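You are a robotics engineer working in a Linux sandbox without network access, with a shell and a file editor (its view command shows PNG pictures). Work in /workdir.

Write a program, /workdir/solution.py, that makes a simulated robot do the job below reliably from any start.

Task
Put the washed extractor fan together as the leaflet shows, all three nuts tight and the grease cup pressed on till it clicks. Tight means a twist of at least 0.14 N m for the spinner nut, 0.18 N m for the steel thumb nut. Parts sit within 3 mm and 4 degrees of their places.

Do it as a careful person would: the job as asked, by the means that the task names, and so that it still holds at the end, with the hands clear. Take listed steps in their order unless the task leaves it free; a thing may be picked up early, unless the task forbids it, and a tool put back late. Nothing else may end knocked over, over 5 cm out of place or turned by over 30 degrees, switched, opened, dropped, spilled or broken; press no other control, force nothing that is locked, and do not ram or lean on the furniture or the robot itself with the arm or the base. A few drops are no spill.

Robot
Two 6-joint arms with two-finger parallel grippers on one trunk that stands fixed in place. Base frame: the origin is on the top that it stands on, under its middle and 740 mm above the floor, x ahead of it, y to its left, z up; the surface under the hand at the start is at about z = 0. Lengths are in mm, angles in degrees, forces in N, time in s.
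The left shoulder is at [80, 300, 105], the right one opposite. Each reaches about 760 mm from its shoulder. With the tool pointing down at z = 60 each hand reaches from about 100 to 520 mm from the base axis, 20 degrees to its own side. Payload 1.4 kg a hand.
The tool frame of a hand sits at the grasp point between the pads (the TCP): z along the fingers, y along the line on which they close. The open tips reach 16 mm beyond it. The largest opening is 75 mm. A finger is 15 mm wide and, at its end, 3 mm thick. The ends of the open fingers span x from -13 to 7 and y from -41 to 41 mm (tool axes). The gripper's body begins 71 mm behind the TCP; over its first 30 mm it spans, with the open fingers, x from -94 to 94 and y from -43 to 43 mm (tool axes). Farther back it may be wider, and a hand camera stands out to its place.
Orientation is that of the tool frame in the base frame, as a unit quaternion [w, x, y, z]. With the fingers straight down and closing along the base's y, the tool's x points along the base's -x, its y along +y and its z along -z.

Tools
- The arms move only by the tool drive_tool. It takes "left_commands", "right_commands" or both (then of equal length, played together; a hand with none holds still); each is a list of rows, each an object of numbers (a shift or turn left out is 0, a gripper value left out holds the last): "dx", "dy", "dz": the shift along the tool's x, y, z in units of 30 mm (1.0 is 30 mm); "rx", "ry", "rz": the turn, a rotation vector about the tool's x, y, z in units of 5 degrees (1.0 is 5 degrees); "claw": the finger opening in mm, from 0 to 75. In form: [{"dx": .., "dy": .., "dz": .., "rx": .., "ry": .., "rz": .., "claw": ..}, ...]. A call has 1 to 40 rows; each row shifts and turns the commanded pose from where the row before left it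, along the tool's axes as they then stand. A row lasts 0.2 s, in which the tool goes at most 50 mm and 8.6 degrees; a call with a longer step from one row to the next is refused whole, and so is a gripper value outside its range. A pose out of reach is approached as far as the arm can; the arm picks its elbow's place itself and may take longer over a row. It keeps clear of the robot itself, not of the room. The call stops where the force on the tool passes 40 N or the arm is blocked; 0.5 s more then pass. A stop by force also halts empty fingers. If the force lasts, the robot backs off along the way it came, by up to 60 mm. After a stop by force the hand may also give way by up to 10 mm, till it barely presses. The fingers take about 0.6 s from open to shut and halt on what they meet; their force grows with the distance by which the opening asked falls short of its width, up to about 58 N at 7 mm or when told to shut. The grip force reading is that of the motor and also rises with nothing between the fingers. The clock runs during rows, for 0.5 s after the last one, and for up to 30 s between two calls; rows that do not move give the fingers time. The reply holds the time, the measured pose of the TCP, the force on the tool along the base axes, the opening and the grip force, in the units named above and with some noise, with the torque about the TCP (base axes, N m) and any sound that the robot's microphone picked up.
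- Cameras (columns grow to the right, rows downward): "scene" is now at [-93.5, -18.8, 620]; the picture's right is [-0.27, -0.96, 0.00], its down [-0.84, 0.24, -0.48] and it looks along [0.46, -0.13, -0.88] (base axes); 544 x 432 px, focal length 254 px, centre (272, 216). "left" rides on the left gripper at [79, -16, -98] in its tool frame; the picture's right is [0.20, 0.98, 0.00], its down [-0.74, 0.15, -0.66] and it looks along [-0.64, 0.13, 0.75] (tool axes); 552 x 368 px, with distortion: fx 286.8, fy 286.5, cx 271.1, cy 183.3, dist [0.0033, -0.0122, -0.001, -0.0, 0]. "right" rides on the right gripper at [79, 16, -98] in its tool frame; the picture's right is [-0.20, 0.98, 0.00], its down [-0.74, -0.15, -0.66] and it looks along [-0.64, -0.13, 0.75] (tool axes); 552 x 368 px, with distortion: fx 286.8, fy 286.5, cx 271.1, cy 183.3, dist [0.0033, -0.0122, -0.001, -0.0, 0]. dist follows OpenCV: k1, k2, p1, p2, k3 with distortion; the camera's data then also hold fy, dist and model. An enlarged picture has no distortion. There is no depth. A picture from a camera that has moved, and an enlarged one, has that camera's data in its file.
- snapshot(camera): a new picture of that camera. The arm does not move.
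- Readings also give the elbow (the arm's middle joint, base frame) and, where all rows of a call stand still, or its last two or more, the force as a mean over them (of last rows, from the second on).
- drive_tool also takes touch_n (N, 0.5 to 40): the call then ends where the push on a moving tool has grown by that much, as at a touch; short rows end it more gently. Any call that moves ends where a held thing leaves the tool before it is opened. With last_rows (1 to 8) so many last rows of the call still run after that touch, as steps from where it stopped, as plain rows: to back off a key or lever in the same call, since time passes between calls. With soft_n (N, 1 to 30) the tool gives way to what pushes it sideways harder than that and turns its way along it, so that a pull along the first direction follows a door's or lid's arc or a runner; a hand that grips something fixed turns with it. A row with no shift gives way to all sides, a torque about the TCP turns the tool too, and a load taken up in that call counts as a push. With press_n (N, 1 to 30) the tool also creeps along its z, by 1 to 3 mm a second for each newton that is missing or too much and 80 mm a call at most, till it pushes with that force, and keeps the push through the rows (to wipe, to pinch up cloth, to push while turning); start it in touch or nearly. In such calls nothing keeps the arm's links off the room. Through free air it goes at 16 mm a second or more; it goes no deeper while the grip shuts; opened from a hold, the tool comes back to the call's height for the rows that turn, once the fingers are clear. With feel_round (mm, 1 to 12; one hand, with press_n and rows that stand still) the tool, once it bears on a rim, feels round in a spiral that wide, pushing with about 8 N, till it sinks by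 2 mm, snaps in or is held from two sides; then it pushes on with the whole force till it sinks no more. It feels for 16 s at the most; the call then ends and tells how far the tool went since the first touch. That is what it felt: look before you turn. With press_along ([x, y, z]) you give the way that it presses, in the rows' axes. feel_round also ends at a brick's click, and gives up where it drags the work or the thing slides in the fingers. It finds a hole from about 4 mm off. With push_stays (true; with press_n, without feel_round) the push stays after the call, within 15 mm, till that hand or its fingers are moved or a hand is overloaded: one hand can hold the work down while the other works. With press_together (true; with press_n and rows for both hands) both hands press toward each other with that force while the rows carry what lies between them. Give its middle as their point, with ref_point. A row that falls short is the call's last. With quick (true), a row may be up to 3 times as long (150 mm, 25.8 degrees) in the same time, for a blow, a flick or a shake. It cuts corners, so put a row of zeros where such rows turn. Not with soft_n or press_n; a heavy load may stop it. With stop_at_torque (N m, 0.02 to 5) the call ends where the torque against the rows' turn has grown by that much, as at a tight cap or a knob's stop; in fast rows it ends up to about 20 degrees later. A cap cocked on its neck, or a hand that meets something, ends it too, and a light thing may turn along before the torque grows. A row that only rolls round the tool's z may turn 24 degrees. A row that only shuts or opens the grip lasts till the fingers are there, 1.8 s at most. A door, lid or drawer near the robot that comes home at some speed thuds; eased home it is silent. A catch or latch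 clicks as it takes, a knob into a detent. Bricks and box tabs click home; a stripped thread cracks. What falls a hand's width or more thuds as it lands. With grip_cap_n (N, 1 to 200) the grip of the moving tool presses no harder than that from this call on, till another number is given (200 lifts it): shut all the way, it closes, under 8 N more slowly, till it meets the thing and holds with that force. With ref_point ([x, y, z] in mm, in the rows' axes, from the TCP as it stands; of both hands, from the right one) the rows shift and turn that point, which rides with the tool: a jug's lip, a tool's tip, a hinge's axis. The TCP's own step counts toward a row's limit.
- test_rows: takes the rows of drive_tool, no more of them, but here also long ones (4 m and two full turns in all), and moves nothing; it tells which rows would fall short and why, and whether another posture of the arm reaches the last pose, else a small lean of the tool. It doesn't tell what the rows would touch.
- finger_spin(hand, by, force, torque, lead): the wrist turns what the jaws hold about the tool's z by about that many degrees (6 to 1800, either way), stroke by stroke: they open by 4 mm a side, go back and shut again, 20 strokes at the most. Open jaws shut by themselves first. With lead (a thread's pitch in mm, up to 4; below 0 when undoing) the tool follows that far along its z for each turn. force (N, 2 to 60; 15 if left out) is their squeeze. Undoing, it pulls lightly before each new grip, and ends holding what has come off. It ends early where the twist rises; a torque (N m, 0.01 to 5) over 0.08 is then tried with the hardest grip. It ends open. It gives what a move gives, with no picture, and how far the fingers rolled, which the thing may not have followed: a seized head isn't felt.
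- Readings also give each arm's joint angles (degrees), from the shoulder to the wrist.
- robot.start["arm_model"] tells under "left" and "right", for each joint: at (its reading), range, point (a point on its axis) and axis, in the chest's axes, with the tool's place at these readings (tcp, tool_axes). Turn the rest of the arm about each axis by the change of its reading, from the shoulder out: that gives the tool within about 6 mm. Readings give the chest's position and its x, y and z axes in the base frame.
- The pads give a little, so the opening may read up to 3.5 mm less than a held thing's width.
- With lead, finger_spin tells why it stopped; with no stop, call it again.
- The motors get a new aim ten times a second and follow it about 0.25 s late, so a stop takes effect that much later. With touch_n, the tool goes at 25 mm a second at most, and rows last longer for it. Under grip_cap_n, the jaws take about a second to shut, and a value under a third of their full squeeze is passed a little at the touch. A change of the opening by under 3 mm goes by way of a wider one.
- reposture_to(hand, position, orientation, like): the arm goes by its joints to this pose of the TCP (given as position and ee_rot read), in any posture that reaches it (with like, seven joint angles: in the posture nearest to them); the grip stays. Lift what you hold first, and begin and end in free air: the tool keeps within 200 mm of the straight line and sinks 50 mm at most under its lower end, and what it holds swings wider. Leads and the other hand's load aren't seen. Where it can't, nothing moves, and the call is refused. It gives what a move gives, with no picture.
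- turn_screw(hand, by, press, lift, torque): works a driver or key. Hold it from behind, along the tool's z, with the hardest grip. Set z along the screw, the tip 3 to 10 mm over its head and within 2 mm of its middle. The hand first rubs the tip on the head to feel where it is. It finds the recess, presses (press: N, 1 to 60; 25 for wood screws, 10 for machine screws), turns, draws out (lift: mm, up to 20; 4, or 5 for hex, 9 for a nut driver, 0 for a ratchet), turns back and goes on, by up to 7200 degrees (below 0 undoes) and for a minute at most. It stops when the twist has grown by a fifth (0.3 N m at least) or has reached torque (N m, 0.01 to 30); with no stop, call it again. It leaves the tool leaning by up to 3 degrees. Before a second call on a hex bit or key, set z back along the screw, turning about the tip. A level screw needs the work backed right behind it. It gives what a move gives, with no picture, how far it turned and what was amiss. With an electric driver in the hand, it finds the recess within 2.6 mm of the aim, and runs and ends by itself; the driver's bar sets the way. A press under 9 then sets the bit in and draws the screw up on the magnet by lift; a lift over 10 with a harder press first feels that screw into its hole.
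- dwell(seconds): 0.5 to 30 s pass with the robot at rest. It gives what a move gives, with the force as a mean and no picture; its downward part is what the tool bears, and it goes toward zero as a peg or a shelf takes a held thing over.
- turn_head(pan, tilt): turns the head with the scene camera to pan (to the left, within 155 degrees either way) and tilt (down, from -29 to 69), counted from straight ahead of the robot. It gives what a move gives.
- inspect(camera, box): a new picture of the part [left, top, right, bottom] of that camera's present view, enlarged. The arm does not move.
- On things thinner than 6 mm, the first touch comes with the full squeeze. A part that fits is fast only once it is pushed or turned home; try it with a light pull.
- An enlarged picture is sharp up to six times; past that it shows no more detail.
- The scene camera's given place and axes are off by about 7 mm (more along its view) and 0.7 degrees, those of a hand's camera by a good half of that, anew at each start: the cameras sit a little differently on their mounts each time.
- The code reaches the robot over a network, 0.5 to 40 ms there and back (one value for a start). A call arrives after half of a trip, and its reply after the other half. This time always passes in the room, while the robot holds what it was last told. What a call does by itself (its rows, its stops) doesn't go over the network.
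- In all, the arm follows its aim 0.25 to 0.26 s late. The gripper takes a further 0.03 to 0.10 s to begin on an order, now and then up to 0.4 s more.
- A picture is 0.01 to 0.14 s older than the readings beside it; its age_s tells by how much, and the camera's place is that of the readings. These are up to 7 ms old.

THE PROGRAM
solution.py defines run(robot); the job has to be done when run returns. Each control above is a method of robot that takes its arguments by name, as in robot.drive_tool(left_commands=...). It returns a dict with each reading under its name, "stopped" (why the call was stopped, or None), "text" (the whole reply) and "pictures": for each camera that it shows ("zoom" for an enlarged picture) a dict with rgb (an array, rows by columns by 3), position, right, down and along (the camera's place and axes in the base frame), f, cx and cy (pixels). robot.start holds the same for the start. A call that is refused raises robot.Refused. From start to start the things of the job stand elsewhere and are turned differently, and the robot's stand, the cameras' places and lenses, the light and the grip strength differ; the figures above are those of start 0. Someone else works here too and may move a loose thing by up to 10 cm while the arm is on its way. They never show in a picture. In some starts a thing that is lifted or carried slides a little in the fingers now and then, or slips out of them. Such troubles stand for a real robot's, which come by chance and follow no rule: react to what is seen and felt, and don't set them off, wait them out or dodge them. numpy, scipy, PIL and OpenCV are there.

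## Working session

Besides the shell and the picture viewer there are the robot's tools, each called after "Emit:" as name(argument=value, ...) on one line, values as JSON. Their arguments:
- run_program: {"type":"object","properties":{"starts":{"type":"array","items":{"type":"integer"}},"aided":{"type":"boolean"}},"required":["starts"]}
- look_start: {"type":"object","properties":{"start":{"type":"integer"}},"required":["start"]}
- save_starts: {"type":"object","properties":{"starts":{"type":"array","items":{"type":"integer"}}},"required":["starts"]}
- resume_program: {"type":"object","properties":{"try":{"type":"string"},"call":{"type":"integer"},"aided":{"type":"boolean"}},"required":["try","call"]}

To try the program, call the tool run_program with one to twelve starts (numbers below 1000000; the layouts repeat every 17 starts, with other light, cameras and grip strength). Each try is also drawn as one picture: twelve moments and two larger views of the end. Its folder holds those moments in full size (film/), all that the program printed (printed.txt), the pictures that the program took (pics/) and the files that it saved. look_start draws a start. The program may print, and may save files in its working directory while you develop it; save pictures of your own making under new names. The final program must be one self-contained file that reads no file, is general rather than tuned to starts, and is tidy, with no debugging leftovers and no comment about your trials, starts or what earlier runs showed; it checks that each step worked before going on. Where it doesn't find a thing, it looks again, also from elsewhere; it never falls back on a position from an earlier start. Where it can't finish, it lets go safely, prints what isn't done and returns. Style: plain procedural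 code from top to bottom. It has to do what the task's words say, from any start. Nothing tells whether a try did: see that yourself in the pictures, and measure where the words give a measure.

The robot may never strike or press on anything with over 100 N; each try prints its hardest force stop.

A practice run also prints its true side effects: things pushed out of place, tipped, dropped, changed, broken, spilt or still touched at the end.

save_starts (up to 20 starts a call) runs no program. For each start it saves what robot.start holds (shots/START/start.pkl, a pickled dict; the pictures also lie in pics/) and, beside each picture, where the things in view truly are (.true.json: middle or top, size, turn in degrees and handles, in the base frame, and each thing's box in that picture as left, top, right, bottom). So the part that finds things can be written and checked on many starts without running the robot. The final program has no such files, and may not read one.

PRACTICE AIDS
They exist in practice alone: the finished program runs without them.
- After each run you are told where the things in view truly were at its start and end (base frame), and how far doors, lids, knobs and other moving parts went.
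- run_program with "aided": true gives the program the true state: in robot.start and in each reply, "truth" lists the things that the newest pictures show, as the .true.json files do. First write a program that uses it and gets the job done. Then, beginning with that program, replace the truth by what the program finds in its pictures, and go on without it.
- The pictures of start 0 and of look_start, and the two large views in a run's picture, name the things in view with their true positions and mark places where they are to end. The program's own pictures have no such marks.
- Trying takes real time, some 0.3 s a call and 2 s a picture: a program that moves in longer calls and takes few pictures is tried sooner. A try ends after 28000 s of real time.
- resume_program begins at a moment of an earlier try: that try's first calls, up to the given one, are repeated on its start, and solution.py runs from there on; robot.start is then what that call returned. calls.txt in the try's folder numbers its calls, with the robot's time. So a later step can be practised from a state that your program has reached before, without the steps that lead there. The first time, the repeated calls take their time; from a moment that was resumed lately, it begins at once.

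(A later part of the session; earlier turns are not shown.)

View /tmp/a.png

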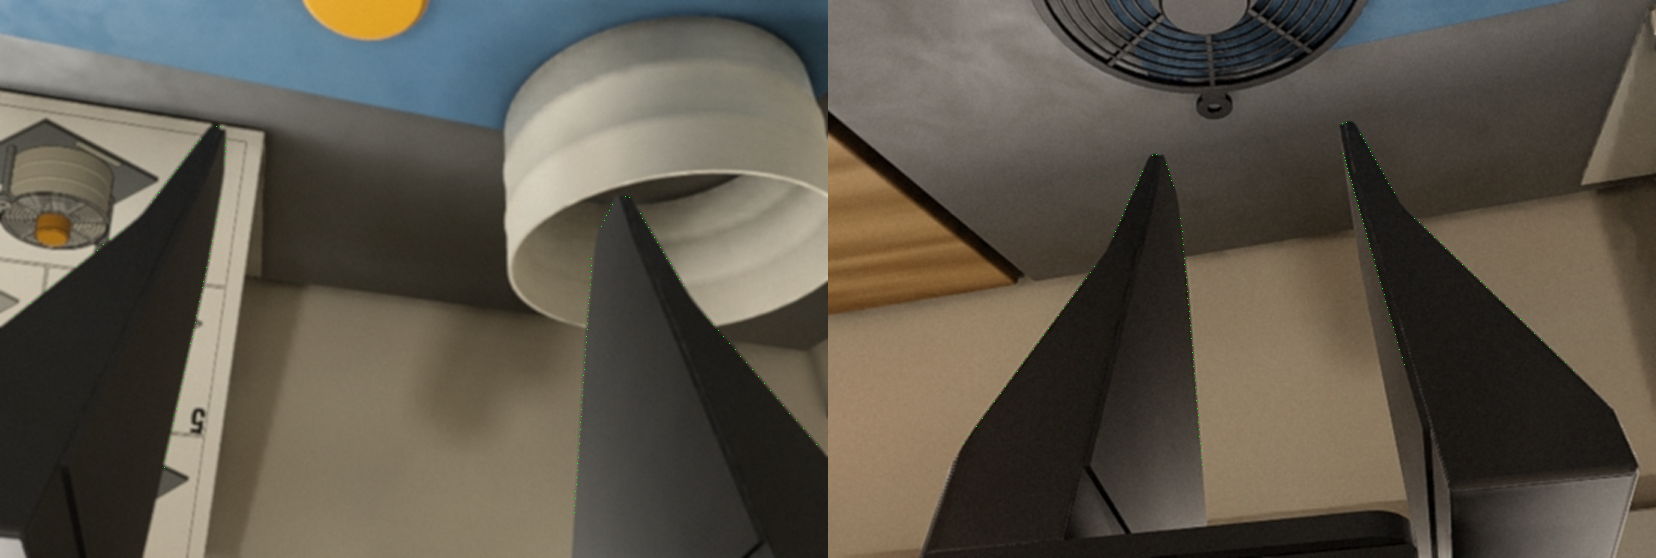

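```bash
cd /workdir && ls -la . src dev runs && cat src/build.sh
```

```text
.:
total 84
drwxr-xr-x 10 agent agent  4096 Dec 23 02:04 .
drwxr-xr-x 22 root  root   4096 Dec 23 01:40 ..
drwxr-xr-x  2 agent agent  4096 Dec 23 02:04 __pycache__
drwxr-xr-x  2 agent agent  4096 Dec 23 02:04 dev
drwxr-xr-x  2 agent agent  4096 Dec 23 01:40 pics
drwxr-xr-x 15 agent agent  4096 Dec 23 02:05 runs
drwxr-xr-x 19 agent agent  4096 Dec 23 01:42 shots
-rw-r--r--  1 agent agent 40634 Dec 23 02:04 solution.py
drwxr-xr-x  2 agent agent  4096 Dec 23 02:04 src
drwxr-xr-x  3 agent agent  4096 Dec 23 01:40 start0
drwxr-xr-x  2 agent agent  4096 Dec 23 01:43 tools

dev:
total 1612
drwxr-xr-x  2 agent agent    4096 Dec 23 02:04 .
drwxr-xr-x 10 agent agent    4096 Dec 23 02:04 ..
-rw-r--r--  1 agent agent    1849 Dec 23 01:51 ba.py
-rw-r--r--  1 agent agent    2293 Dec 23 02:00 cal2.pkl
-rw-r--r--  1 agent agent     684 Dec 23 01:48 devutil.py
-rw-r--r--  1 agent agent    2365 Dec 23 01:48 e1.py
-rw-r--r--  1 agent agent    2299 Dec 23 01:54 e2.py
-rw-r--r--  1 agent agent    2727 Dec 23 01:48 kin.py
-rw-r--r--  1 agent agent   39662 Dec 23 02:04 lib.py
-rw-r--r--  1 agent agent    2242 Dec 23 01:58 models0.py
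-rw-r--r--  1 agent agent  510454 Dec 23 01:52 poses1.pkl
-rw-r--r--  1 agent agent 1011610 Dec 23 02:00 poses2.pkl
-rw-r--r--  1 agent agent     519 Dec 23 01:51 t1.py
-rw-r--r--  1 agent agent     743 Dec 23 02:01 t10.py
-rw-r--r--  1 agent agent    1004 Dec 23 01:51 t2.py
-rw-r--r--  1 agent agent    1967 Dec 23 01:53 t3.py
-rw-r--r--  1 agent agent     669 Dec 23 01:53 t4.py
-rw-r--r--  1 agent agent     862 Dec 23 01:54 t5.py
-rw-r--r--  1 agent agent    1511 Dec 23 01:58 t6.py
-rw-r--r--  1 agent agent    2491 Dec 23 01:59 t7.py
-rw-r--r--  1 agent agent    1610 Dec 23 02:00 t8.py
-rw-r--r--  1 agent agent    3324 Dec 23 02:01 t9.py
-rw-r--r--  1 agent agent    6692 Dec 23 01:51 vis0.py

runs:
total 60
drwxr-xr-x 15 agent agent 4096 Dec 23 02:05 .
drwxr-xr-x 10 agent agent 4096 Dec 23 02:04 ..
drwxr-xr-x  3 agent agent 4096 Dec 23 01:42 002_start1
drwxr-xr-x  4 agent agent 4096 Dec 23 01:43 003_start0
drwxr-xr-x  4 agent agent 4096 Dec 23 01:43 003_start1
drwxr-xr-x  4 agent agent 4096 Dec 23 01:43 004_start1
drwxr-xr-x  4 agent agent 4096 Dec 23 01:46 005_start4
drwxr-xr-x  4 agent agent 4096 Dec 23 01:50 006_start21
drwxr-xr-x  4 agent agent 4096 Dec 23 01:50 006_start4
drwxr-xr-x  4 agent agent 4096 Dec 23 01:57 007_start0
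drwxr-xr-x  4 agent agent 4096 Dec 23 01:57 007_start11
drwxr-xr-x  4 agent agent 4096 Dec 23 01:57 007_start15
drwxr-xr-x  4 agent agent 4096 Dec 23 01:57 007_start8
drwxr-xr-x  4 agent agent 4096 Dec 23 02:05 008_start14
drwxr-xr-x  4 agent agent 4096 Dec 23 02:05 008_start9

src:
total 68
drwxr-xr-x  2 agent agent  4096 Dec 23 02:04 .
drwxr-xr-x 10 agent agent  4096 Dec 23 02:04 ..
-rw-r--r--  1 agent agent  5042 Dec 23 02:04 10_geom.py
-rw-r--r--  1 agent agent  5715 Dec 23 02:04 20_models.py
-rw-r--r--  1 agent agent 11268 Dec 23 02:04 30_vision.py
-rw-r--r--  1 agent agent  9824 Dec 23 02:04 40_motion.py
-rw-r--r--  1 agent agent  4969 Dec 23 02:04 50_calib.py
-rwxr-xr-x  1 agent agent   295 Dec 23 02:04 build.sh
-rw-r--r--  1 agent agent  2844 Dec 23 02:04 dbg.py
-rw-r--r--  1 agent agent   972 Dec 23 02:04 x_survey.py
#!/bin/bash
# build.sh [final | extra files...]
cd /workdir/src
if [ "$1" = final ]; then cat [0-9]*.py | grep -v '#DBG' > ../solution.py
else cat [0-9]*.py dbg.py > ../dev/lib.py; cat [0-9]*.py dbg.py "$@" > ../solution.py; fi
python3 -m py_compile ../solution.py && wc -l ../solution.py; date
```

```bash
cd /workdir && cat src/10_geom.py src/20_models.py
```

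```text
"""Puts the extractor fan together: spacer, wheel, spinner nut, cowl, guard, thumb nuts, grease cup.

Every part is found by fitting its outline to the edges in pictures. The arms' readings are
corrected by a calibration made at the start against the motor plate. Poses are 4 x 4 matrices,
lengths are in mm and angles in degrees.
"""
import itertools

import cv2
import numpy as np
from scipy.spatial.transform import Rotation

S = {}  # all that is known of the robot and the things, filled by run()

SIDE = {'left': 1.0, 'right': -1.0}
OTHER = {'left': 'right', 'right': 'left'}
UP = np.array([0.0, 0.0, 1.0])
DOWN = np.diag([-1.0, 1.0, -1.0])
TCP_FROM_WRIST = np.array([44.0, 0.0, 166.3])
UPPER_ARM, FOREARM = 264.0, np.array([-60.0, 0.0, 245.0])


# ---------------------------------------------------------------- geometry

def norm(v):
    return np.linalg.norm(v, axis=-1)


def unit(v):
    return np.asarray(v, float) / (norm(v)[..., None] + 1e-12)


def wrap(angle, period=360.0):
    return (angle + period / 2) % period - period / 2


def heading(v):
    return float(np.degrees(np.arctan2(v[1], v[0])))


def rot(vector):
    return cv2.Rodrigues(np.radians(np.asarray(vector, float)))[0]


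def rx(angle):
    return rot([angle, 0, 0])


def ry(angle):
    return rot([0, angle, 0])


def rz(angle):
    return rot([0, 0, angle])


def turn_of(T):
    return np.degrees(Rotation.from_matrix(T[:3, :3]).as_rotvec())


def swing(a, b):
    """The shortest rotation that takes direction a to direction b."""
    axis = np.cross(unit(a), unit(b))
    if norm(axis) < 1e-9:
        axis = np.cross(a, [0.6, 0.8, 0.0]) * 1e-9
    return rot(unit(axis * 1e9) * np.degrees(np.arctan2(norm(axis), unit(a) @ unit(b))))


def tilt_of(T, up=UP):
    return float(np.degrees(np.arccos(np.clip(T[:3, 2] @ up, -1, 1))))


def pose(R=np.eye(3), p=(0, 0, 0)):
    T = np.eye(4)
    T[:3, :3], T[:3, 3] = R, p
    return T


def shift(x=0.0, y=0.0, z=0.0):
    return pose(p=(x, y, z))


def step(x):
    """The pose of a small shift x[:3] and turn x[3:]."""
    return pose(rot(x[3:6]), x[:3])


def inv(T):
    return pose(T[:3, :3].T, -T[:3, :3].T @ T[:3, 3])


def apply(T, points):
    return np.asarray(points, float) @ T[:3, :3].T + T[:3, 3]


def blend(A, B, t):
    return pose(A[:3, :3] @ rot(t * turn_of(inv(A) @ B)), A[:3, 3] + t * (B[:3, 3] - A[:3, 3]))


def ring(radius, z, count, x=0.0, y=0.0):
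    a = np.linspace(0, 2 * np.pi, count, endpoint=False)
    return np.stack([x + radius * np.cos(a), y + radius * np.sin(a), np.full(count, float(z))], 1)


# ---------------------------------------------------------------- the arms' kinematics
# Joints q: swivel, shoulder, elbow, wrist pitch, wrist side lean, roll.

def arm_base(hand):
    return np.array([60.0, 300.0 * SIDE[hand], 0.0])


def links(hand, q):
    shoulder = pose(rz(q[0]), arm_base(hand)) @ pose(ry(q[1]), [20, 0, 105])
    elbow = shoulder @ pose(ry(q[2]), [0, 0, UPPER_ARM])
    wrist = elbow @ pose(ry(q[3] - 180), FOREARM)
    flange = wrist @ pose(rx(q[4]) @ rz(q[5]) @ DOWN, [0, 0, -74])
    return shoulder, elbow, wrist, flange, flange @ pose(p=TCP_FROM_WRIST)


def forward(hand, q):
    return links(hand, q)[-1]


def inverse(hand, T):
    """Joints for a tool pose as the motors read it; out of reach, the elbow comes out straight."""
    flange = T[:3, 3] - T[:3, :3] @ TCP_FROM_WRIST - arm_base(hand)
    swivel = heading(flange)
    M = rz(-swivel) @ T[:3, :3] @ DOWN
    pitch = np.arctan2(M[0, 2], M[2, 2])
    out = norm(flange[:2]) + 74 * np.sin(pitch) - 20
    high = flange[2] + 74 * np.cos(pitch) - 105
    fore = norm(FOREARM)
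    bend = np.arccos(np.clip((out ** 2 + high ** 2 - UPPER_ARM ** 2 - fore ** 2) / (2 * UPPER_ARM * fore), -1, 1))
    shoulder = np.arctan2(out, high) - np.arctan2(fore * np.sin(bend), UPPER_ARM + fore * np.cos(bend))
    elbow = bend - np.arctan2(FOREARM[0], FOREARM[2])
    rest = [shoulder, elbow, pitch + np.pi - shoulder - elbow,
            np.arcsin(np.clip(-M[1, 2], -1, 1)), np.arctan2(M[1, 0], M[1, 1])]
    return np.array([swivel, *np.degrees(rest)])


def leeway(q):
    """How far the joints are from the nearest end of their ranges."""
    return min(140 - abs(q[0]), q[1] + 88, 118 - q[1], 175 - q[2], (q[2] - 28) / 2,
               88 - abs(q[3]), 88 - abs(q[4]), 118 - abs(q[5]))


def true_tool(hand, q, errors=None):
    """Where the tool truly is. errors: six joint offsets, the arm's footing, the tool's seat."""
    e = S['errors'][hand] if errors is None else errors
    base = pose(p=arm_base(hand))
    return base @ step(e[6:12]) @ inv(base) @ forward(hand, q + e[:6]) @ step(e[12:18])


def joints_for(hand, T):
    """The joint readings at which the tool truly has pose T."""
    e, base = S['errors'][hand], pose(p=arm_base(hand))
    return inverse(hand, base @ inv(step(e[6:12])) @ inv(base) @ T @ inv(step(e[12:18]))) - e[:6]


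def joints_now(hand):
    return S['q'][hand] + [S['play'][hand], 0, 0, 0, 0, 0]


def tool_now(hand):
    return true_tool(hand, joints_now(hand))


# ---------------------------------------------------------------- the shapes of things
# circles: (x, y, radius, z); walls: (x, y, radius, foot, top); lines: pairs of points;
# solids, which hide what is behind them: (x, y, inner radius, radius, foot, top).

def rectangle(x0, y0, x1, y1, z):
    corners = [(x0, y0, z), (x1, y0, z), (x1, y1, z), (x0, y1, z)]
    return [(corners[i - 1], corners[i]) for i in range(4)]


def repeated(lines, count):
    return [tuple(np.array(line) @ rz(360 * k / count).T) for k in range(count) for line in lines]


BOARD_TOP, STUD_X = 8.0, 99.0
BLADE = np.array([(24, -11.4, 0), (58, -21, 0), (63, -19.6, 0), (70.5, -7, 0), (68.7, 8.5, 0),
                  (64, 20.3, 0), (59, 20.7, 0), (24, 11.3, 0)]) @ rx(22.7).T + [0, 0, 11]
POSTS = (STUD_X, -STUD_X)
SHAPES = {
    'board': dict(radius=478, height=8, lines=rectangle(-160, -450, 160, 450, 7.5)),
    'plate': dict(
        radius=152, height=120,
        circles=[(0, 0, 77.2, 15.2), (0, 0, 33.7, 12.2), (0, 0, 33.7, 31.6), (0, 0, 30, 36),
                 (0, 0, 3.75, 75.4), (0, 0, 2, 90)]
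        + [(x, 0, r, z) for x in POSTS for r, z in ((6.35, 12.2), (6.35, 101.5), (2, 120))],
        walls=[(0, 0, 33.7, 12, 31.6), (0, 0, 3.75, 36, 75.4), (0, 0, 2.9, 76, 88.5)]
        + [(x, 0, r, a, b) for x in POSTS for r, a, b in ((6.35, 12, 101.5), (2.9, 102, 118.5))],
        lines=rectangle(-115, -100, 115, 100, 9.7) + rectangle(-45.1, -97.8, 45.1, -83.1, 12.2),
        solids=[(0, 0, -9, 33.7, 12.2, 31.6), (0, 0, -9, 30, 12, 36), (0, 0, -9, 3.75, 36, 75.4), (0, 0, -9, 2.9, 75, 89)]
        + [(x, 0, -9, r, a, b) for x in POSTS for r, a, b in ((6.35, 12.2, 101.5), (2.9, 101, 119))]),
    'spacer': dict(
        radius=12, height=10,
        circles=[(0, 0, 12, 0.3), (0, 0, 12, 9.5), (0, 0, 5.4, 10), (0, 0, 4.4, 8.8)],
        walls=[(0, 0, 12, 0.5, 9.5)],
        solids=[(0, 0, -9, 12, 0.3, 8.8), (0, 0, 5.4, 12, 0.3, 9.5)]),
    'wheel': dict(
        radius=72, height=32,
        circles=[(0, 0, 20, 29.8), (0, 0, 18, 32), (0, 0, 4.2, 32)],
        walls=[(0, 0, 20, 20, 29.8)],
        lines=repeated([BLADE[i:i + 2] for i in (0, 2, 4, 6)], 5),
        solids=[(0, 0, -9, 20, 0, 29.8), (0, 0, -9, 18, 0, 32)],
        veils=[(0, 0, -9, 72, 3, 20)]),
    'spinner': dict(
        radius=15, height=20,
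        circles=[(0, 0, 14.7, 0.6), (0, 0, 14.5, 15), (0, 0, 9.9, 20)],
        walls=[(0, 0, 14.7, 0.6, 14)],
        solids=[(0, 0, -9, 14.6, 0.6, 15), (0, 0, -9, 9.9, 0.6, 20)]),
    'cowl': dict(
        radius=82.5, height=90,
        circles=[(0, 0, 80, 0), (0, 0, 80, 90)],
        walls=[(0, 0, 80.8, 2, 88)],
        solids=[(0, 0, 80, 80, 0, 90)]),
    'guard': dict(
        radius=110, height=20,
        circles=[(0, 0, 85, 4.3), (0, 0, 85, 0), (0, 0, 79, 4.3), (0, 0, 20.3, 20.2), (0, 0, 29.9, 5)]
        + [(x, 0, r, z) for x in POSTS for r, z in ((11, 5), (11, 0), (4, 5))],
        walls=[(0, 0, 20.4, 5, 19)],
        lines=repeated([((32, y, 4), (77, y, 4)) for y in (-1.5, 1.5)], 8),
        solids=[(0, 0, -9, 20.3, 0, 20.2), (0, 0, 79, 85, 0, 4.3)] + [(x, 0, 4, 11, 0, 5) for x in POSTS],
        veils=[(0, 0, -9, 85, 0, 4.3)]),
    'thumb': dict(
        radius=13, height=16,
        circles=[(0, 0, 12.7, 5.6), (0, 0, 12.7, 16), (0, 0, 3.25, 16), (0, 0, 7, 0)],
        walls=[(0, 0, 12.7, 5.6, 16)],
        solids=[(0, 0, -9, 12.7, 5.6, 16), (0, 0, -9, 7, 0, 16)]),
    'cup': dict(
        radius=27, height=32,
        circles=[(0, 0, 27, 0.4), (0, 0, 27, 28.9), (0, 0, 24, 32)],
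        walls=[(0, 0, 27, 0.4, 28.9)],
        solids=[(0, 0, -9, 27, 0.4, 28.9), (0, 0, -9, 24, 0.4, 32)]),
}
CAMERA_MOUNT = {'left': pose(rot([-34.36, -28.02, 74.77]), [79.5, -16.2, -97.2]),
                'right': pose(rot([-29.48, -36.3, 96.84]), [79.5, 16.2, -97.7])}
FINGER_TIP = np.array([-0.5, 0.0, 16.0])
FINGER_SLICES = [(-7, 6, 3, 16), (-30, 6, 7.5, -11), (-68, 6, 28, -60), (-75, 6, 28, -75)]  # x from, x to, thickness, z


def finger_shape(hand, opening):
    """The fingers' edges that the hand's camera sees."""
    lines = []
    for side in (1, -1):
        edges = [((5.9, 3.6, 12), (5.8, 7.2, -8)), ((6, 8.9, -14), (6, 23.1, -48)), ((7.6, 0.3, 13.7), (7.6, 1.8, 13.7))]
        if opening / 2 - side * CAMERA_MOUNT[hand][1, 3] > 4:
            edges += [((-8.5, 0, 14), (-42, 1.55, -25)), ((-2.8, 0, 16), (4.2, 0, 16))]
        else:
            edges += [((2.2, 0, 12), (7.4, 2.8, -45))]
        lines += [(np.array(edge) + [-0.1, opening / 2, 0]) * [1, side, 1] for edge in edges]
    return dict(lines=lines)


def finger_blocks(opening):
    """The corners of the convex pieces that make up the two fingers."""
    return [np.array([(x, side * (opening / 2 + y), z) for x0, x1, thick, z in pair for x in (x0, x1) for y in (0, thick)])
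            for side in (1, -1) for pair in zip(FINGER_SLICES, FINGER_SLICES[1:])]


def kind(name):
    return name.split()[0]


def shape_of(name):
    return SHAPES[kind(name)]


def cover(name):
    """A shape that only hides what lies behind it."""
    return dict(veils=shape_of(name)['solids'] + shape_of(name).get('veils', []))


def hull(name):
    shape = shape_of(name)
    if name == 'plate':
        return np.array([a for a, _ in shape['lines'][:4]] + [(x, 0, 120) for x in POSTS])
    radius = 85 if name == 'guard' else shape['radius']
    count = 8 if radius < 30 else 24
    ears = [ring(11, 0, 6, x) for x in POSTS] if name == 'guard' else []
    inner = [ring(r, 0, 16) for r in (20, 45, 65)] if name in ('guard', 'wheel') else []
    return np.vstack([ring(radius, 0, count), ring(radius, shape['height'], count)] + ears + inner)


def middle(name, T):
    return apply(T, [0, 0, shape_of(name)['height'] / 2])
```

```bash
cd /workdir && cat src/30_vision.py src/40_motion.py
```

```text
# ---------------------------------------------------------------- pictures and outline fitting

def pixels(picture, points):
    """Image places of points given in the camera's frame."""
    return points[..., :2] / np.maximum(points[..., 2:], 5.0) * picture['f'] + [picture['cx'], picture['cy']]


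def ray(picture, uv):
    uv = (np.asarray(uv, float) - [picture['cx'], picture['cy']]) / picture['f']
    return np.concatenate([uv, np.ones(uv.shape[:-1] + (1,))], -1)


def project(picture, points):
    return pixels(picture, apply(inv(picture['pose']), points))


def at_height(picture, uv, z):
    way, eye = ray(picture, uv) @ picture['pose'][:3, :3].T, picture['pose'][:3, 3]
    return eye + way * ((z - eye[2]) / np.minimum(way[..., 2:], -1e-3))


def sample(image, uv):
    return cv2.remap(image, uv[..., 0].astype(np.float32), uv[..., 1].astype(np.float32), cv2.INTER_LINEAR)


def camera_now(camera):
    return S['scene'] if camera == 'scene' else tool_now(camera) @ S['mount'][camera]


def robot_blocks(hand, whole):
    """Convex pieces of a hand, and with whole of its arm too, in the room's frame."""
    T = tool_now(hand)
    blocks = [apply(T, block) for block in finger_blocks(S['read'][hand + '_grip_width'])]
    if whole:
        blocks.append(apply(T, list(itertools.product((-94, 10), (-55, 55), (-71, -170)))))
        blocks.append(apply(T, list(itertools.product((10, 100), (-40, 40), (-75, -135)))))
        joints = [arm_base(hand) + [0, 0, 35]] + [L[:3, 3] for L in links(hand, S['q'][hand])[:4]]
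        ball = np.vstack([ring(42, 0, 8), ring(30, 30, 6), ring(30, -30, 6)])
        blocks += [np.vstack([a + ball, b + ball]) for a, b in zip(joints, joints[1:])]
    return blocks


def mask_robot(picture, camera):
    mask = np.zeros(picture['rgb'].shape[:2], np.uint8)
    for hand in (SIDE if camera == 'scene' else [camera]):
        for block in robot_blocks(hand, camera == 'scene'):
            points = apply(inv(picture['pose']), block)
            if points[:, 2].max() > 20:
                corners = cv2.convexHull(np.clip(pixels(picture, points), -2e4, 2e4).astype(np.int32))
                cv2.fillConvexPoly(mask, corners, 1)
    rim = 2 * int(2 + picture['f'] * (0.002 if camera == 'scene' else 0.004)) + 1
    return cv2.dilate(mask, np.ones((rim, rim), np.uint8)) > 0


def add_gradients(picture):
    image = cv2.GaussianBlur(np.sqrt(picture['rgb'].astype(np.float32) + 8), (0, 0), 0.9) * 20
    picture['gx'] = cv2.Scharr(image, cv2.CV_32F, 1, 0) / 32
    picture['gy'] = cv2.Scharr(image, cv2.CV_32F, 0, 1) / 32
    picture['grain'] = max(0.25, float(np.median(abs(picture['gx'][::3, ::3]))))
    return picture


def photo(camera, points, spare=0.0):
    """An enlarged picture round these points of the room, with so many mm to spare."""
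    full = S['start']['pictures'][camera]
    size = np.array(full['rgb'].shape[1::-1], float)
    eye = camera_now(camera)
    seen = apply(inv(eye), np.atleast_2d(points))
    uv = pixels(full, seen)
    extra = spare * full['f'] / max(seen[:, 2].mean(), 50)
    low, high = np.clip(uv.min(0) - extra, 0, size), np.clip(uv.max(0) + extra, 0, size)
    box = size * np.clip(((high - low) / size).max(), 1 / 6, 1)
    corner = np.clip((low + high - box) / 2, 0, size - box)
    reply = act('inspect', camera=camera, box=[int(v) for v in (*corner, *(corner + box))])
    picture = add_gradients(dict(reply['pictures']['zoom'], pose=eye, camera=camera))
    picture['mask'] = mask_robot(picture, camera)
    return picture


def outline(shape, eye, spacing):
    """Points on a shape's edges as seen from eye, their directions, and which edge each is on."""
    points, ways = [], []
    for x, y, radius, z in shape.get('circles', ()):
        circle = ring(1, 0, int(np.clip(2 * np.pi * radius / spacing, 8, 120)))
        points.append(circle * radius + [x, y, z])
        ways.append(circle[:, [1, 0, 2]] * [-1, 1, 0])
    lines = list(shape.get('lines', ()))
    for x, y, radius, foot, top in shape.get('walls', ()):
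        far = np.hypot(eye[0] - x, eye[1] - y)
        for side in (1, -1) if far > radius + 1 else ():
            a = np.arctan2(eye[1] - y, eye[0] - x) + side * np.arccos(radius / far)
            lines.append([(x + radius * np.cos(a), y + radius * np.sin(a), z) for z in (foot, top)])
    for a, b in np.array(lines, float):
        count = int(np.clip(norm(b - a) / spacing, 2, 60))
        points.append(a + (b - a) * (np.arange(count)[:, None] + 0.5) / count)
        ways.append(np.tile(unit(b - a), (count, 1)))
    return np.vstack(points), np.vstack(ways), np.repeat(np.arange(len(points)), [len(p) for p in points])


def hidden(solids, eye, points, grow):
    """Which points lie behind one of these upright tubes or cylinders."""
    if not solids:
        return np.zeros(len(points), bool)
    x, y, inner, outer, foot, top = np.array(solids, float).T[:, :, None]
    vx, vy, vz = (eye - points).T
    vz = np.where(abs(vz) < 1e-6, 1e-6, vz)
    ta, tb = (foot - grow - points[:, 2]) / vz, (top + grow - points[:, 2]) / vz
    t0, t1 = np.clip(np.minimum(ta, tb), 0, 1), np.clip(np.maximum(ta, tb), 0, 1)
    px, py = points[:, 0] - x, points[:, 1] - y
    closest = np.clip(-(px * vx + py * vy) / (vx ** 2 + vy ** 2 + 1e-9), t0, t1)
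    near, first, last = (np.hypot(px + t * vx, py + t * vy) for t in (closest, t0, t1))
    return ((t1 > t0) & (near < outer + grow) & (np.maximum(first, last) > inner - grow)).any(0)


def visible(picture, shape, M, others=()):
    """The edge points of a shape at pose M in the camera that are in sight, with image places and normals."""
    eye = inv(M)[:3, 3]
    points, ways, edge = outline(shape, eye, 5 * norm(eye) / picture['f'])
    seen = apply(M, points)
    uv = pixels(picture, seen)
    along = unit(pixels(picture, apply(M, points + 0.1 * ways)) - uv)
    keep = ~hidden(shape.get('solids'), eye, points, -0.15)
    whole = max(keep.sum(), 1)
    keep &= (seen[:, 2] > 20) & (uv > 4).all(1) & (uv < np.array(picture['mask'].shape[::-1]) - 5).all(1)
    keep[keep] = ~picture['mask'][uv[keep, 1].astype(int), uv[keep, 0].astype(int)]
    for other, N in others:
        keep &= ~hidden(other.get('solids', []) + other.get('veils', []), inv(N)[:3, 3], apply(inv(N), seen), 0.8)
    return points[keep], uv[keep], along[keep, ::-1] * [1, -1], edge[keep], keep.sum() / whole


def edges_near(picture, uv, normals, reach):
    """Offsets along the normals, and strengths, of the picture's edges that run the same way."""
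    offsets = np.arange(-reach - 1, reach + 2.0)
    along = normals[:, ::-1] * [-1, 1]
    gx = gy = 0
    for side in (-2, 0, 2):
        places = uv[:, None] + offsets[None, :, None] * normals[:, None] + side * along[:, None]
        gx, gy = gx + sample(picture['gx'], places) / 3, gy + sample(picture['gy'], places) / 3
    across, lengthwise = (np.sqrt(((gx * d[:, None, :1] + gy * d[:, None, 1:]) ** 2).mean(2)) for d in (normals, along))
    a, b, c = across[:, :-2], across[:, 1:-1], across[:, 2:]
    peak = (b > a) & (b >= c) & (b > 0.4 + 1.5 * picture['grain']) & (lengthwise[:, 1:-1] < 0.5 * b)
    strength = np.where(peak, b * b / (b * b + (1.5 + 3 * picture['grain']) ** 2), 0)
    return offsets[1:-1] + np.where(peak, 0.5 * (a - c) / np.minimum(a - 2 * b + c, -1e-6), 0), strength


def align(layers, sigma, reach, x=None, rounds=7):
    """Fits unknowns x, of prior spread sigma, so that the layers' outlines lie on the pictures' edges.

    A layer is (picture, shape, function from x to the shape's pose in the camera); edges are sought
    from reach mm away. Gives x and for each layer (share of points on an edge, share in sight)."""
    sigma = np.asarray(sigma, float)
    x = np.zeros(len(sigma)) if x is None else np.array(x, float)
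    for turn in range(rounds):
        poses = [place(x) for _, _, place in layers]
        terms, marks = [], [(0.0, 0.0)] * len(layers)
        for i, (picture, shape, place) in enumerate(layers):
            if 'circles' not in shape and 'lines' not in shape:
                continue
            others = [(o[1], N) for j, (o, N) in enumerate(zip(layers, poses)) if j != i and o[0] is picture]
            points, uv, normals, edge, share = visible(picture, shape, poses[i], others)
            if len(points) < 8:
                continue
            per_mm = picture['f'] / np.median(apply(poses[i], points)[:, 2])
            finest = max(0.8, 0.2 * per_mm)
            width = finest * max(1, reach * per_mm / finest) ** max(0, 1 - turn / max(rounds - 2, 1))
            J = np.stack([((pixels(picture, apply(place(x + 0.01 * e), points)) - uv) * normals).sum(1) * 100
                          for e in np.eye(len(x))], 1)
            variance = 3 * width ** 2 + np.bincount(edge)[edge] * (0.1 * per_mm) ** 2
            terms.append((i, share, J, width, variance, *edges_near(picture, uv, normals, int(2.5 * width + 2))))
        change = np.zeros(len(x))
        for _ in range(3):
            A, b = np.diag(1 / sigma ** 2), -x / sigma ** 2
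            for i, share, J, width, variance, offsets, strength in terms:
                pull = strength * np.exp(-0.5 * ((offsets - (J @ change)[:, None]) / width) ** 2)
                total = pull.sum(1)
                weight = 1 / (total + 0.2) / variance
                A += J.T @ (J * (weight * total)[:, None])
                b += J.T @ (weight * (pull * offsets).sum(1))
                marks[i] = (float((total > 0.15).mean()), float(share))
            change = np.linalg.solve(A, b)
        x += change
    return x, marks


def edge_field(picture, blur):
    """Edge directions as doubled angles, so that an outline can be slid over them."""
    if ('field', blur) not in picture:
        gx, gy = picture['gx'], picture['gy']
        xx, yy, xy = (gx * gx).mean(2), (gy * gy).mean(2), (gx * gy).mean(2)
        scale = ~picture['mask'] / (xx + yy + np.float32((1.5 + 4 * picture['grain']) ** 2))
        picture['field', blur] = [cv2.GaussianBlur(part * scale, (0, 0), blur) for part in (xx - yy, 2 * xy)]
    return picture['field', blur]


def slide(picture, shape, M, reach, others=()):
    """How well a shape's outline matches the picture at every shift of up to reach pixels."""
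    _, uv, normals, _, _ = visible(picture, shape, M, others)
    size = 2 * reach + 1
    score = np.zeros((size, size), np.float32)
    A, B = edge_field(picture, 1.5)
    for (u, v), (a, b) in zip(np.rint(uv).astype(int) - reach, normals.astype(np.float32)):
        window = np.s_[max(v, 0):v + size, max(u, 0):u + size]
        part = A[window] * (a * a - b * b) + B[window] * (2 * a * b)
        score[max(-v, 0):max(-v, 0) + part.shape[0], max(-u, 0):max(-u, 0) + part.shape[1]] += part
    return score / (len(uv) + 10)


def best_shift(score):
    v, u = np.unravel_index(score.argmax(), score.shape)
    return np.array([u, v]) - len(score) // 2


def slid(picture, shape, M, reach, others=()):
    """The pose M, in the camera, moved across the view by up to reach mm to where the outline fits best."""
    centre = apply(M, [0, 0, shape.get('height', 0) / 2])
    per_mm = picture['f'] / max(centre[2], 60)
    moved = best_shift(slide(picture, shape, M, int(min(reach * per_mm, 150)) + 1, others))
    return shift(*moved / per_mm) @ M


# ---------------------------------------------------------------- moving the arms

DEAD_BAND = np.array([0.22, 0.54, 0.55, 0.33, 0.42, 0.35])  # by this much friction keeps a joint short of its aim
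SWIVEL_PLAY = 0.14
PARKED = np.array([0.0, -55.0, 85.0, 60.0, 0.0, 0.0])
READY = np.array([0.0, -25.0, 85.0, 72.0, 0.0, 0.0])


def take_readings(reply):
    S['read'] = reply
    for hand, side in SIDE.items():
        j = reply[hand + '_joint angles']
        q = np.array([-side * j[0], j[1], j[3], j[4], side * (j[5] - 90), side * j[6]])
        tcp = forward(hand, q)[:3, 3]
        J = np.stack([(forward(hand, q + 0.1 * e)[:3, 3] - tcp) * 10 for e in np.eye(6)], 1)
        q = q + J.T @ np.linalg.solve(J @ J.T + 12 * np.eye(3), reply[hand + '_position'] - tcp)
        turned = q[0] - S['q'].get(hand, q)[0]
        S['play'][hand] = float(np.clip(S['play'].get(hand, 0) - turned, -SWIVEL_PLAY, SWIVEL_PLAY))
        S['q'][hand] = q


def act(name, **arguments):
    reply = getattr(S['robot'], name)(**arguments)
    if 'left_position' in reply:
        take_readings(reply)
    dbg_call(name, arguments, reply)  #DBG
    return reply


def opening(hand):
    return S['read'][hand + '_grip_width']


def jump(hand, q):
    """Goes by the joints to q, which also makes the commanded pose known."""
    T, side = forward(hand, q), SIDE[hand]
    like = [-side * q[0], q[1], 0, q[2], q[3], 90 + side * q[4], side * q[5]]
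    S['aim'][hand] = None
    reply = act('reposture_to', hand=hand, position=T[:3, 3].tolist(), like=[float(v) for v in like],
                orientation=np.roll(Rotation.from_matrix(T[:3, :3]).as_quat(), 1).tolist())
    S['aim'][hand] = np.array(q if not reply['stopped'] else S['q'][hand], float)


def aim_of(hand):
    """The joints as commanded; after a call that was cut short they are set anew."""
    if S['aim'][hand] is None:
        try:
            jump(hand, S['q'][hand] + S['sag'][hand])
        except S['robot'].Refused:
            S['aim'][hand] = S['q'][hand] + S['sag'][hand]
    return S['aim'][hand]


def row_between(A, B):
    D = inv(A) @ B
    return dict(zip(('dx', 'dy', 'dz', 'rx', 'ry', 'rz'), np.r_[D[:3, 3] / 30, turn_of(D) / 5].tolist()))


def drive(hand, aims, pace=30.0, claw=None, rest=0, **options):
    """Commands these joints one after another, at pace mm a row. False where it was cut short."""
    way = [aim_of(hand)]
    for q in aims:
        start = way[-1]
        probes = [forward(hand, start + (q - start) * t) for t in np.linspace(0, 1, 5)]
        need = max(max(norm(B[:3, 3] - A[:3, 3]) / pace, norm(turn_of(inv(A) @ B)) / 7.5) for A, B in zip(probes, probes[1:]))
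        count = int(4 * need) + 1
        way += [start + (q - start) * (k + 1) / count for k in range(count)]
    poses = [forward(hand, q) for q in way]
    rows = [row_between(A, B) for A, B in zip(poses, poses[1:])] + [{} for _ in range(rest)]
    if claw is not None:
        rows[0]['claw'] = float(np.clip(claw, 0, 75))
    for first in range(0, len(rows), 40):
        reply = act('drive_tool', **{hand + '_commands': rows[first:first + 40]}, **options)
        if reply['stopped'] or 'out of reach' in reply['text']:
            S['aim'][hand] = None
            return False
    S['aim'][hand] = way[-1]
    return True


def follow(hand, way, pace=30.0, **options):
    """Takes the joints along a way, each aimed a little ahead against its friction."""
    aims, last, lead = [], S['q'][hand], aim_of(hand) - S['q'][hand] - S['sag'][hand]
    lead = np.clip(lead, -DEAD_BAND, DEAD_BAND)
    for q in way:
        lead = np.clip(lead + 4 * (q - last), -0.85 * DEAD_BAND, 0.85 * DEAD_BAND)
        aims.append(q + lead + S['sag'][hand])
        last = q
    return drive(hand, aims, pace, **options)


def straight(hand, A, B):
    count = int(max(norm(B[:3, 3] - A[:3, 3]) / 8, norm(turn_of(inv(A) @ B)) / 5)) + 1
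    return [joints_for(hand, blend(A, B, (k + 1) / count)) for k in range(count)]


def glide(hand, T, pace=10.0, **options):
    return follow(hand, straight(hand, tool_now(hand), T), pace, **options)


def settle(hand, T, point=FINGER_TIP, within=0.6, tries=7):
    """Corrects the aim till this point of the tool is where pose T has it."""
    goal = joints_for(hand, T)
    for _ in range(tries):
        now = tool_now(hand)
        miss = (apply(T, point) - apply(now, point)) * [1, 1, 0.6]
        if np.max(norm(miss)) < within and norm(turn_of(inv(now) @ T)) < 0.5 + within:
            return True
        lack = goal - joints_now(hand)
        lead = aim_of(hand) - S['q'][hand] - S['sag'][hand]
        way = np.sign(lack) * (abs(lack) > 0.05)
        lead = np.where(way * lead < 0.55 * DEAD_BAND * abs(way), 0.55 * DEAD_BAND * way, lead)
        if not drive(hand, [S['q'][hand] + S['sag'][hand] + lead + 0.9 * lack]):
            break
    return False


def set_claw(hand, width, force=200):
    return drive(hand, [], claw=width, rest=2, grip_cap_n=force)


def park(hand):
    if not S['parked'][hand]:
        travel(hand, READY)
        jump(hand, PARKED)
        S['parked'][hand] = True


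def wake(hand):
    park(OTHER[hand])
    if S['parked'][hand]:
        jump(hand, READY)
        S['parked'][hand] = False


# ---------------------------------------------------------------- keeping clear of things

def grid(xs, ys, zs):
    return np.array(list(itertools.product(xs, ys, zs)), float)


HAND_BODY = np.vstack([grid(np.linspace(-94, 94, 11), np.linspace(-43, 43, 5), (-71,)),
                       grid((-94, -45, 0, 50, 104), (-48, 0, 48), (-100, -135)), grid((-85, 0), (-40, 40), (-180, -230))])


def finger_points(width):
    slices = np.array(FINGER_SLICES, float)[::-1]
    points = []
    for z in (16, 8, -2, -11, -25, -40, -58):
        x0, x1, thick = (np.interp(z, slices[:, 3], slices[:, i]) for i in range(3))
        points += [(x, side * (width / 2 + y), z) for x in np.linspace(x0, x1, 2 + int((x1 - x0) / 14))
                   for y in (0, thick) for side in (1, -1)]
    return np.array(points)


def tube_gap(points, inner, outer, foot, top, x=0.0, y=0.0):
    radius = np.hypot(points[:, 0] - x, points[:, 1] - y)
    side, over = np.maximum(radius - outer, inner - radius), np.maximum(points[:, 2] - top, foot - points[:, 2])
    return np.hypot(np.maximum(side, 0), np.maximum(over, 0)) + np.minimum(np.maximum(side, over), 0)


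def box_gap(points, low, high):
    out = np.maximum(np.array(low) - points, points - np.array(high))
    return norm(np.maximum(out, 0)) + np.minimum(out.max(1), 0)


def gap(points, skip=(), ground=True):
    """The least distance from these points to the things, the robot's feet and the table."""
    gaps = [tube_gap(points, -9, 24, 0, 700), tube_gap(points, -9, 50, 0, 25)]
    gaps += [tube_gap(points - arm_base(hand), -9, 55, 0, 145) for hand in SIDE]
    if ground:
        gaps += [points[:, 2], box_gap(apply(inv(S['board']), points), (-160, -450, -50), (160, 450, BOARD_TOP))]
    for name, T in S['at'].items():
        if name in skip:
            continue
        local = apply(inv(T), points)
        if name == 'leaflet':
            gaps.append(box_gap(local, (-210, -10, -400), (210, 300, 0)))
            continue
        if name == 'plate':
            gaps.append(box_gap(local, (-115, -100, 0), (115, 100, 12)))
        if norm(local[:, :2]).min() < shape_of(name)['radius'] + 60:
            gaps += [tube_gap(local, a, b, foot, top, x, y) for x, y, a, b, foot, top in cover(name)['veils']]
    return float(min(g.min() for g in gaps))


def carried_points(hand, width=None):
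    points = [HAND_BODY, finger_points(opening(hand) if width is None else width)]
    if S['held'].get(hand):
        points.append(apply(S['grip'][hand], hull(S['held'][hand])))
    return np.vstack(points)


def raised(hand, T, rise):
    """The pose T lifted, and leaning outward as far as the wrist needs for it."""
    outward = rz(heading(T[:3, 3] - arm_base(hand)))
    for lean in range(0, 61, 3):
        lifted = pose(outward @ ry(-lean) @ outward.T @ T[:3, :3], T[:3, 3] + rise * UP)
        if leeway(joints_for(hand, lifted)) > 1.5:
            return lifted
    return None


def route(hand, goal):
    """The lowest way of the joints to goal on which the hand and its load keep clear of everything."""
    start, points = S['q'][hand], carried_points(hand)
    room = lambda q: gap(apply(true_tool(hand, q), points))
    ladders = []
    for q in (start, goal):
        ladder = [q]
        for rise in range(20, 281, 20):
            T = raised(hand, true_tool(hand, q), rise)
            if T is None or T[2, 3] > 380 or room(joints_for(hand, T)) < min(room(q) - 3, 8):
                break
            ladder.append(joints_for(hand, T))
        ladders.append(ladder)
    best = (-1e9, None)
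    for i, j in sorted(itertools.product(*(range(0, len(ladder)) for ladder in ladders)), key=sum):
        a, b = ladders[0][i], ladders[1][j]
        if (i > 2 and i % 2) or (j > 2 and j % 2):
            continue
        count = int(max(abs(b - a)[:4].max() / 2, abs(b - a).max() / 5)) + 3
        least = 1e9
        for t in sorted(np.linspace(0, 1, count), key=lambda t: (t * 7.3) % 1):
            least = min(least, room(a + (b - a) * t))
            if least <= best[0]:
                break
        if least > best[0]:
            best = (least, ladders[0][1:i + 1] + ladders[1][j::-1])
        if least > 16 or (count < 9 and least > min(room(start), room(goal)) - 2):
            return best[1]
    if best[0] < 6:
        raise RuntimeError('no clear way for the %s arm' % hand)
    return best[1]


def travel(hand, goal, claw=None):
    """Takes the arm through free air to the joints goal."""
    if S['parked'][hand]:
        wake(hand)
    return follow(hand, route(hand, goal), 25.0 if S['held'].get(hand) else 40.0, claw=claw)
```

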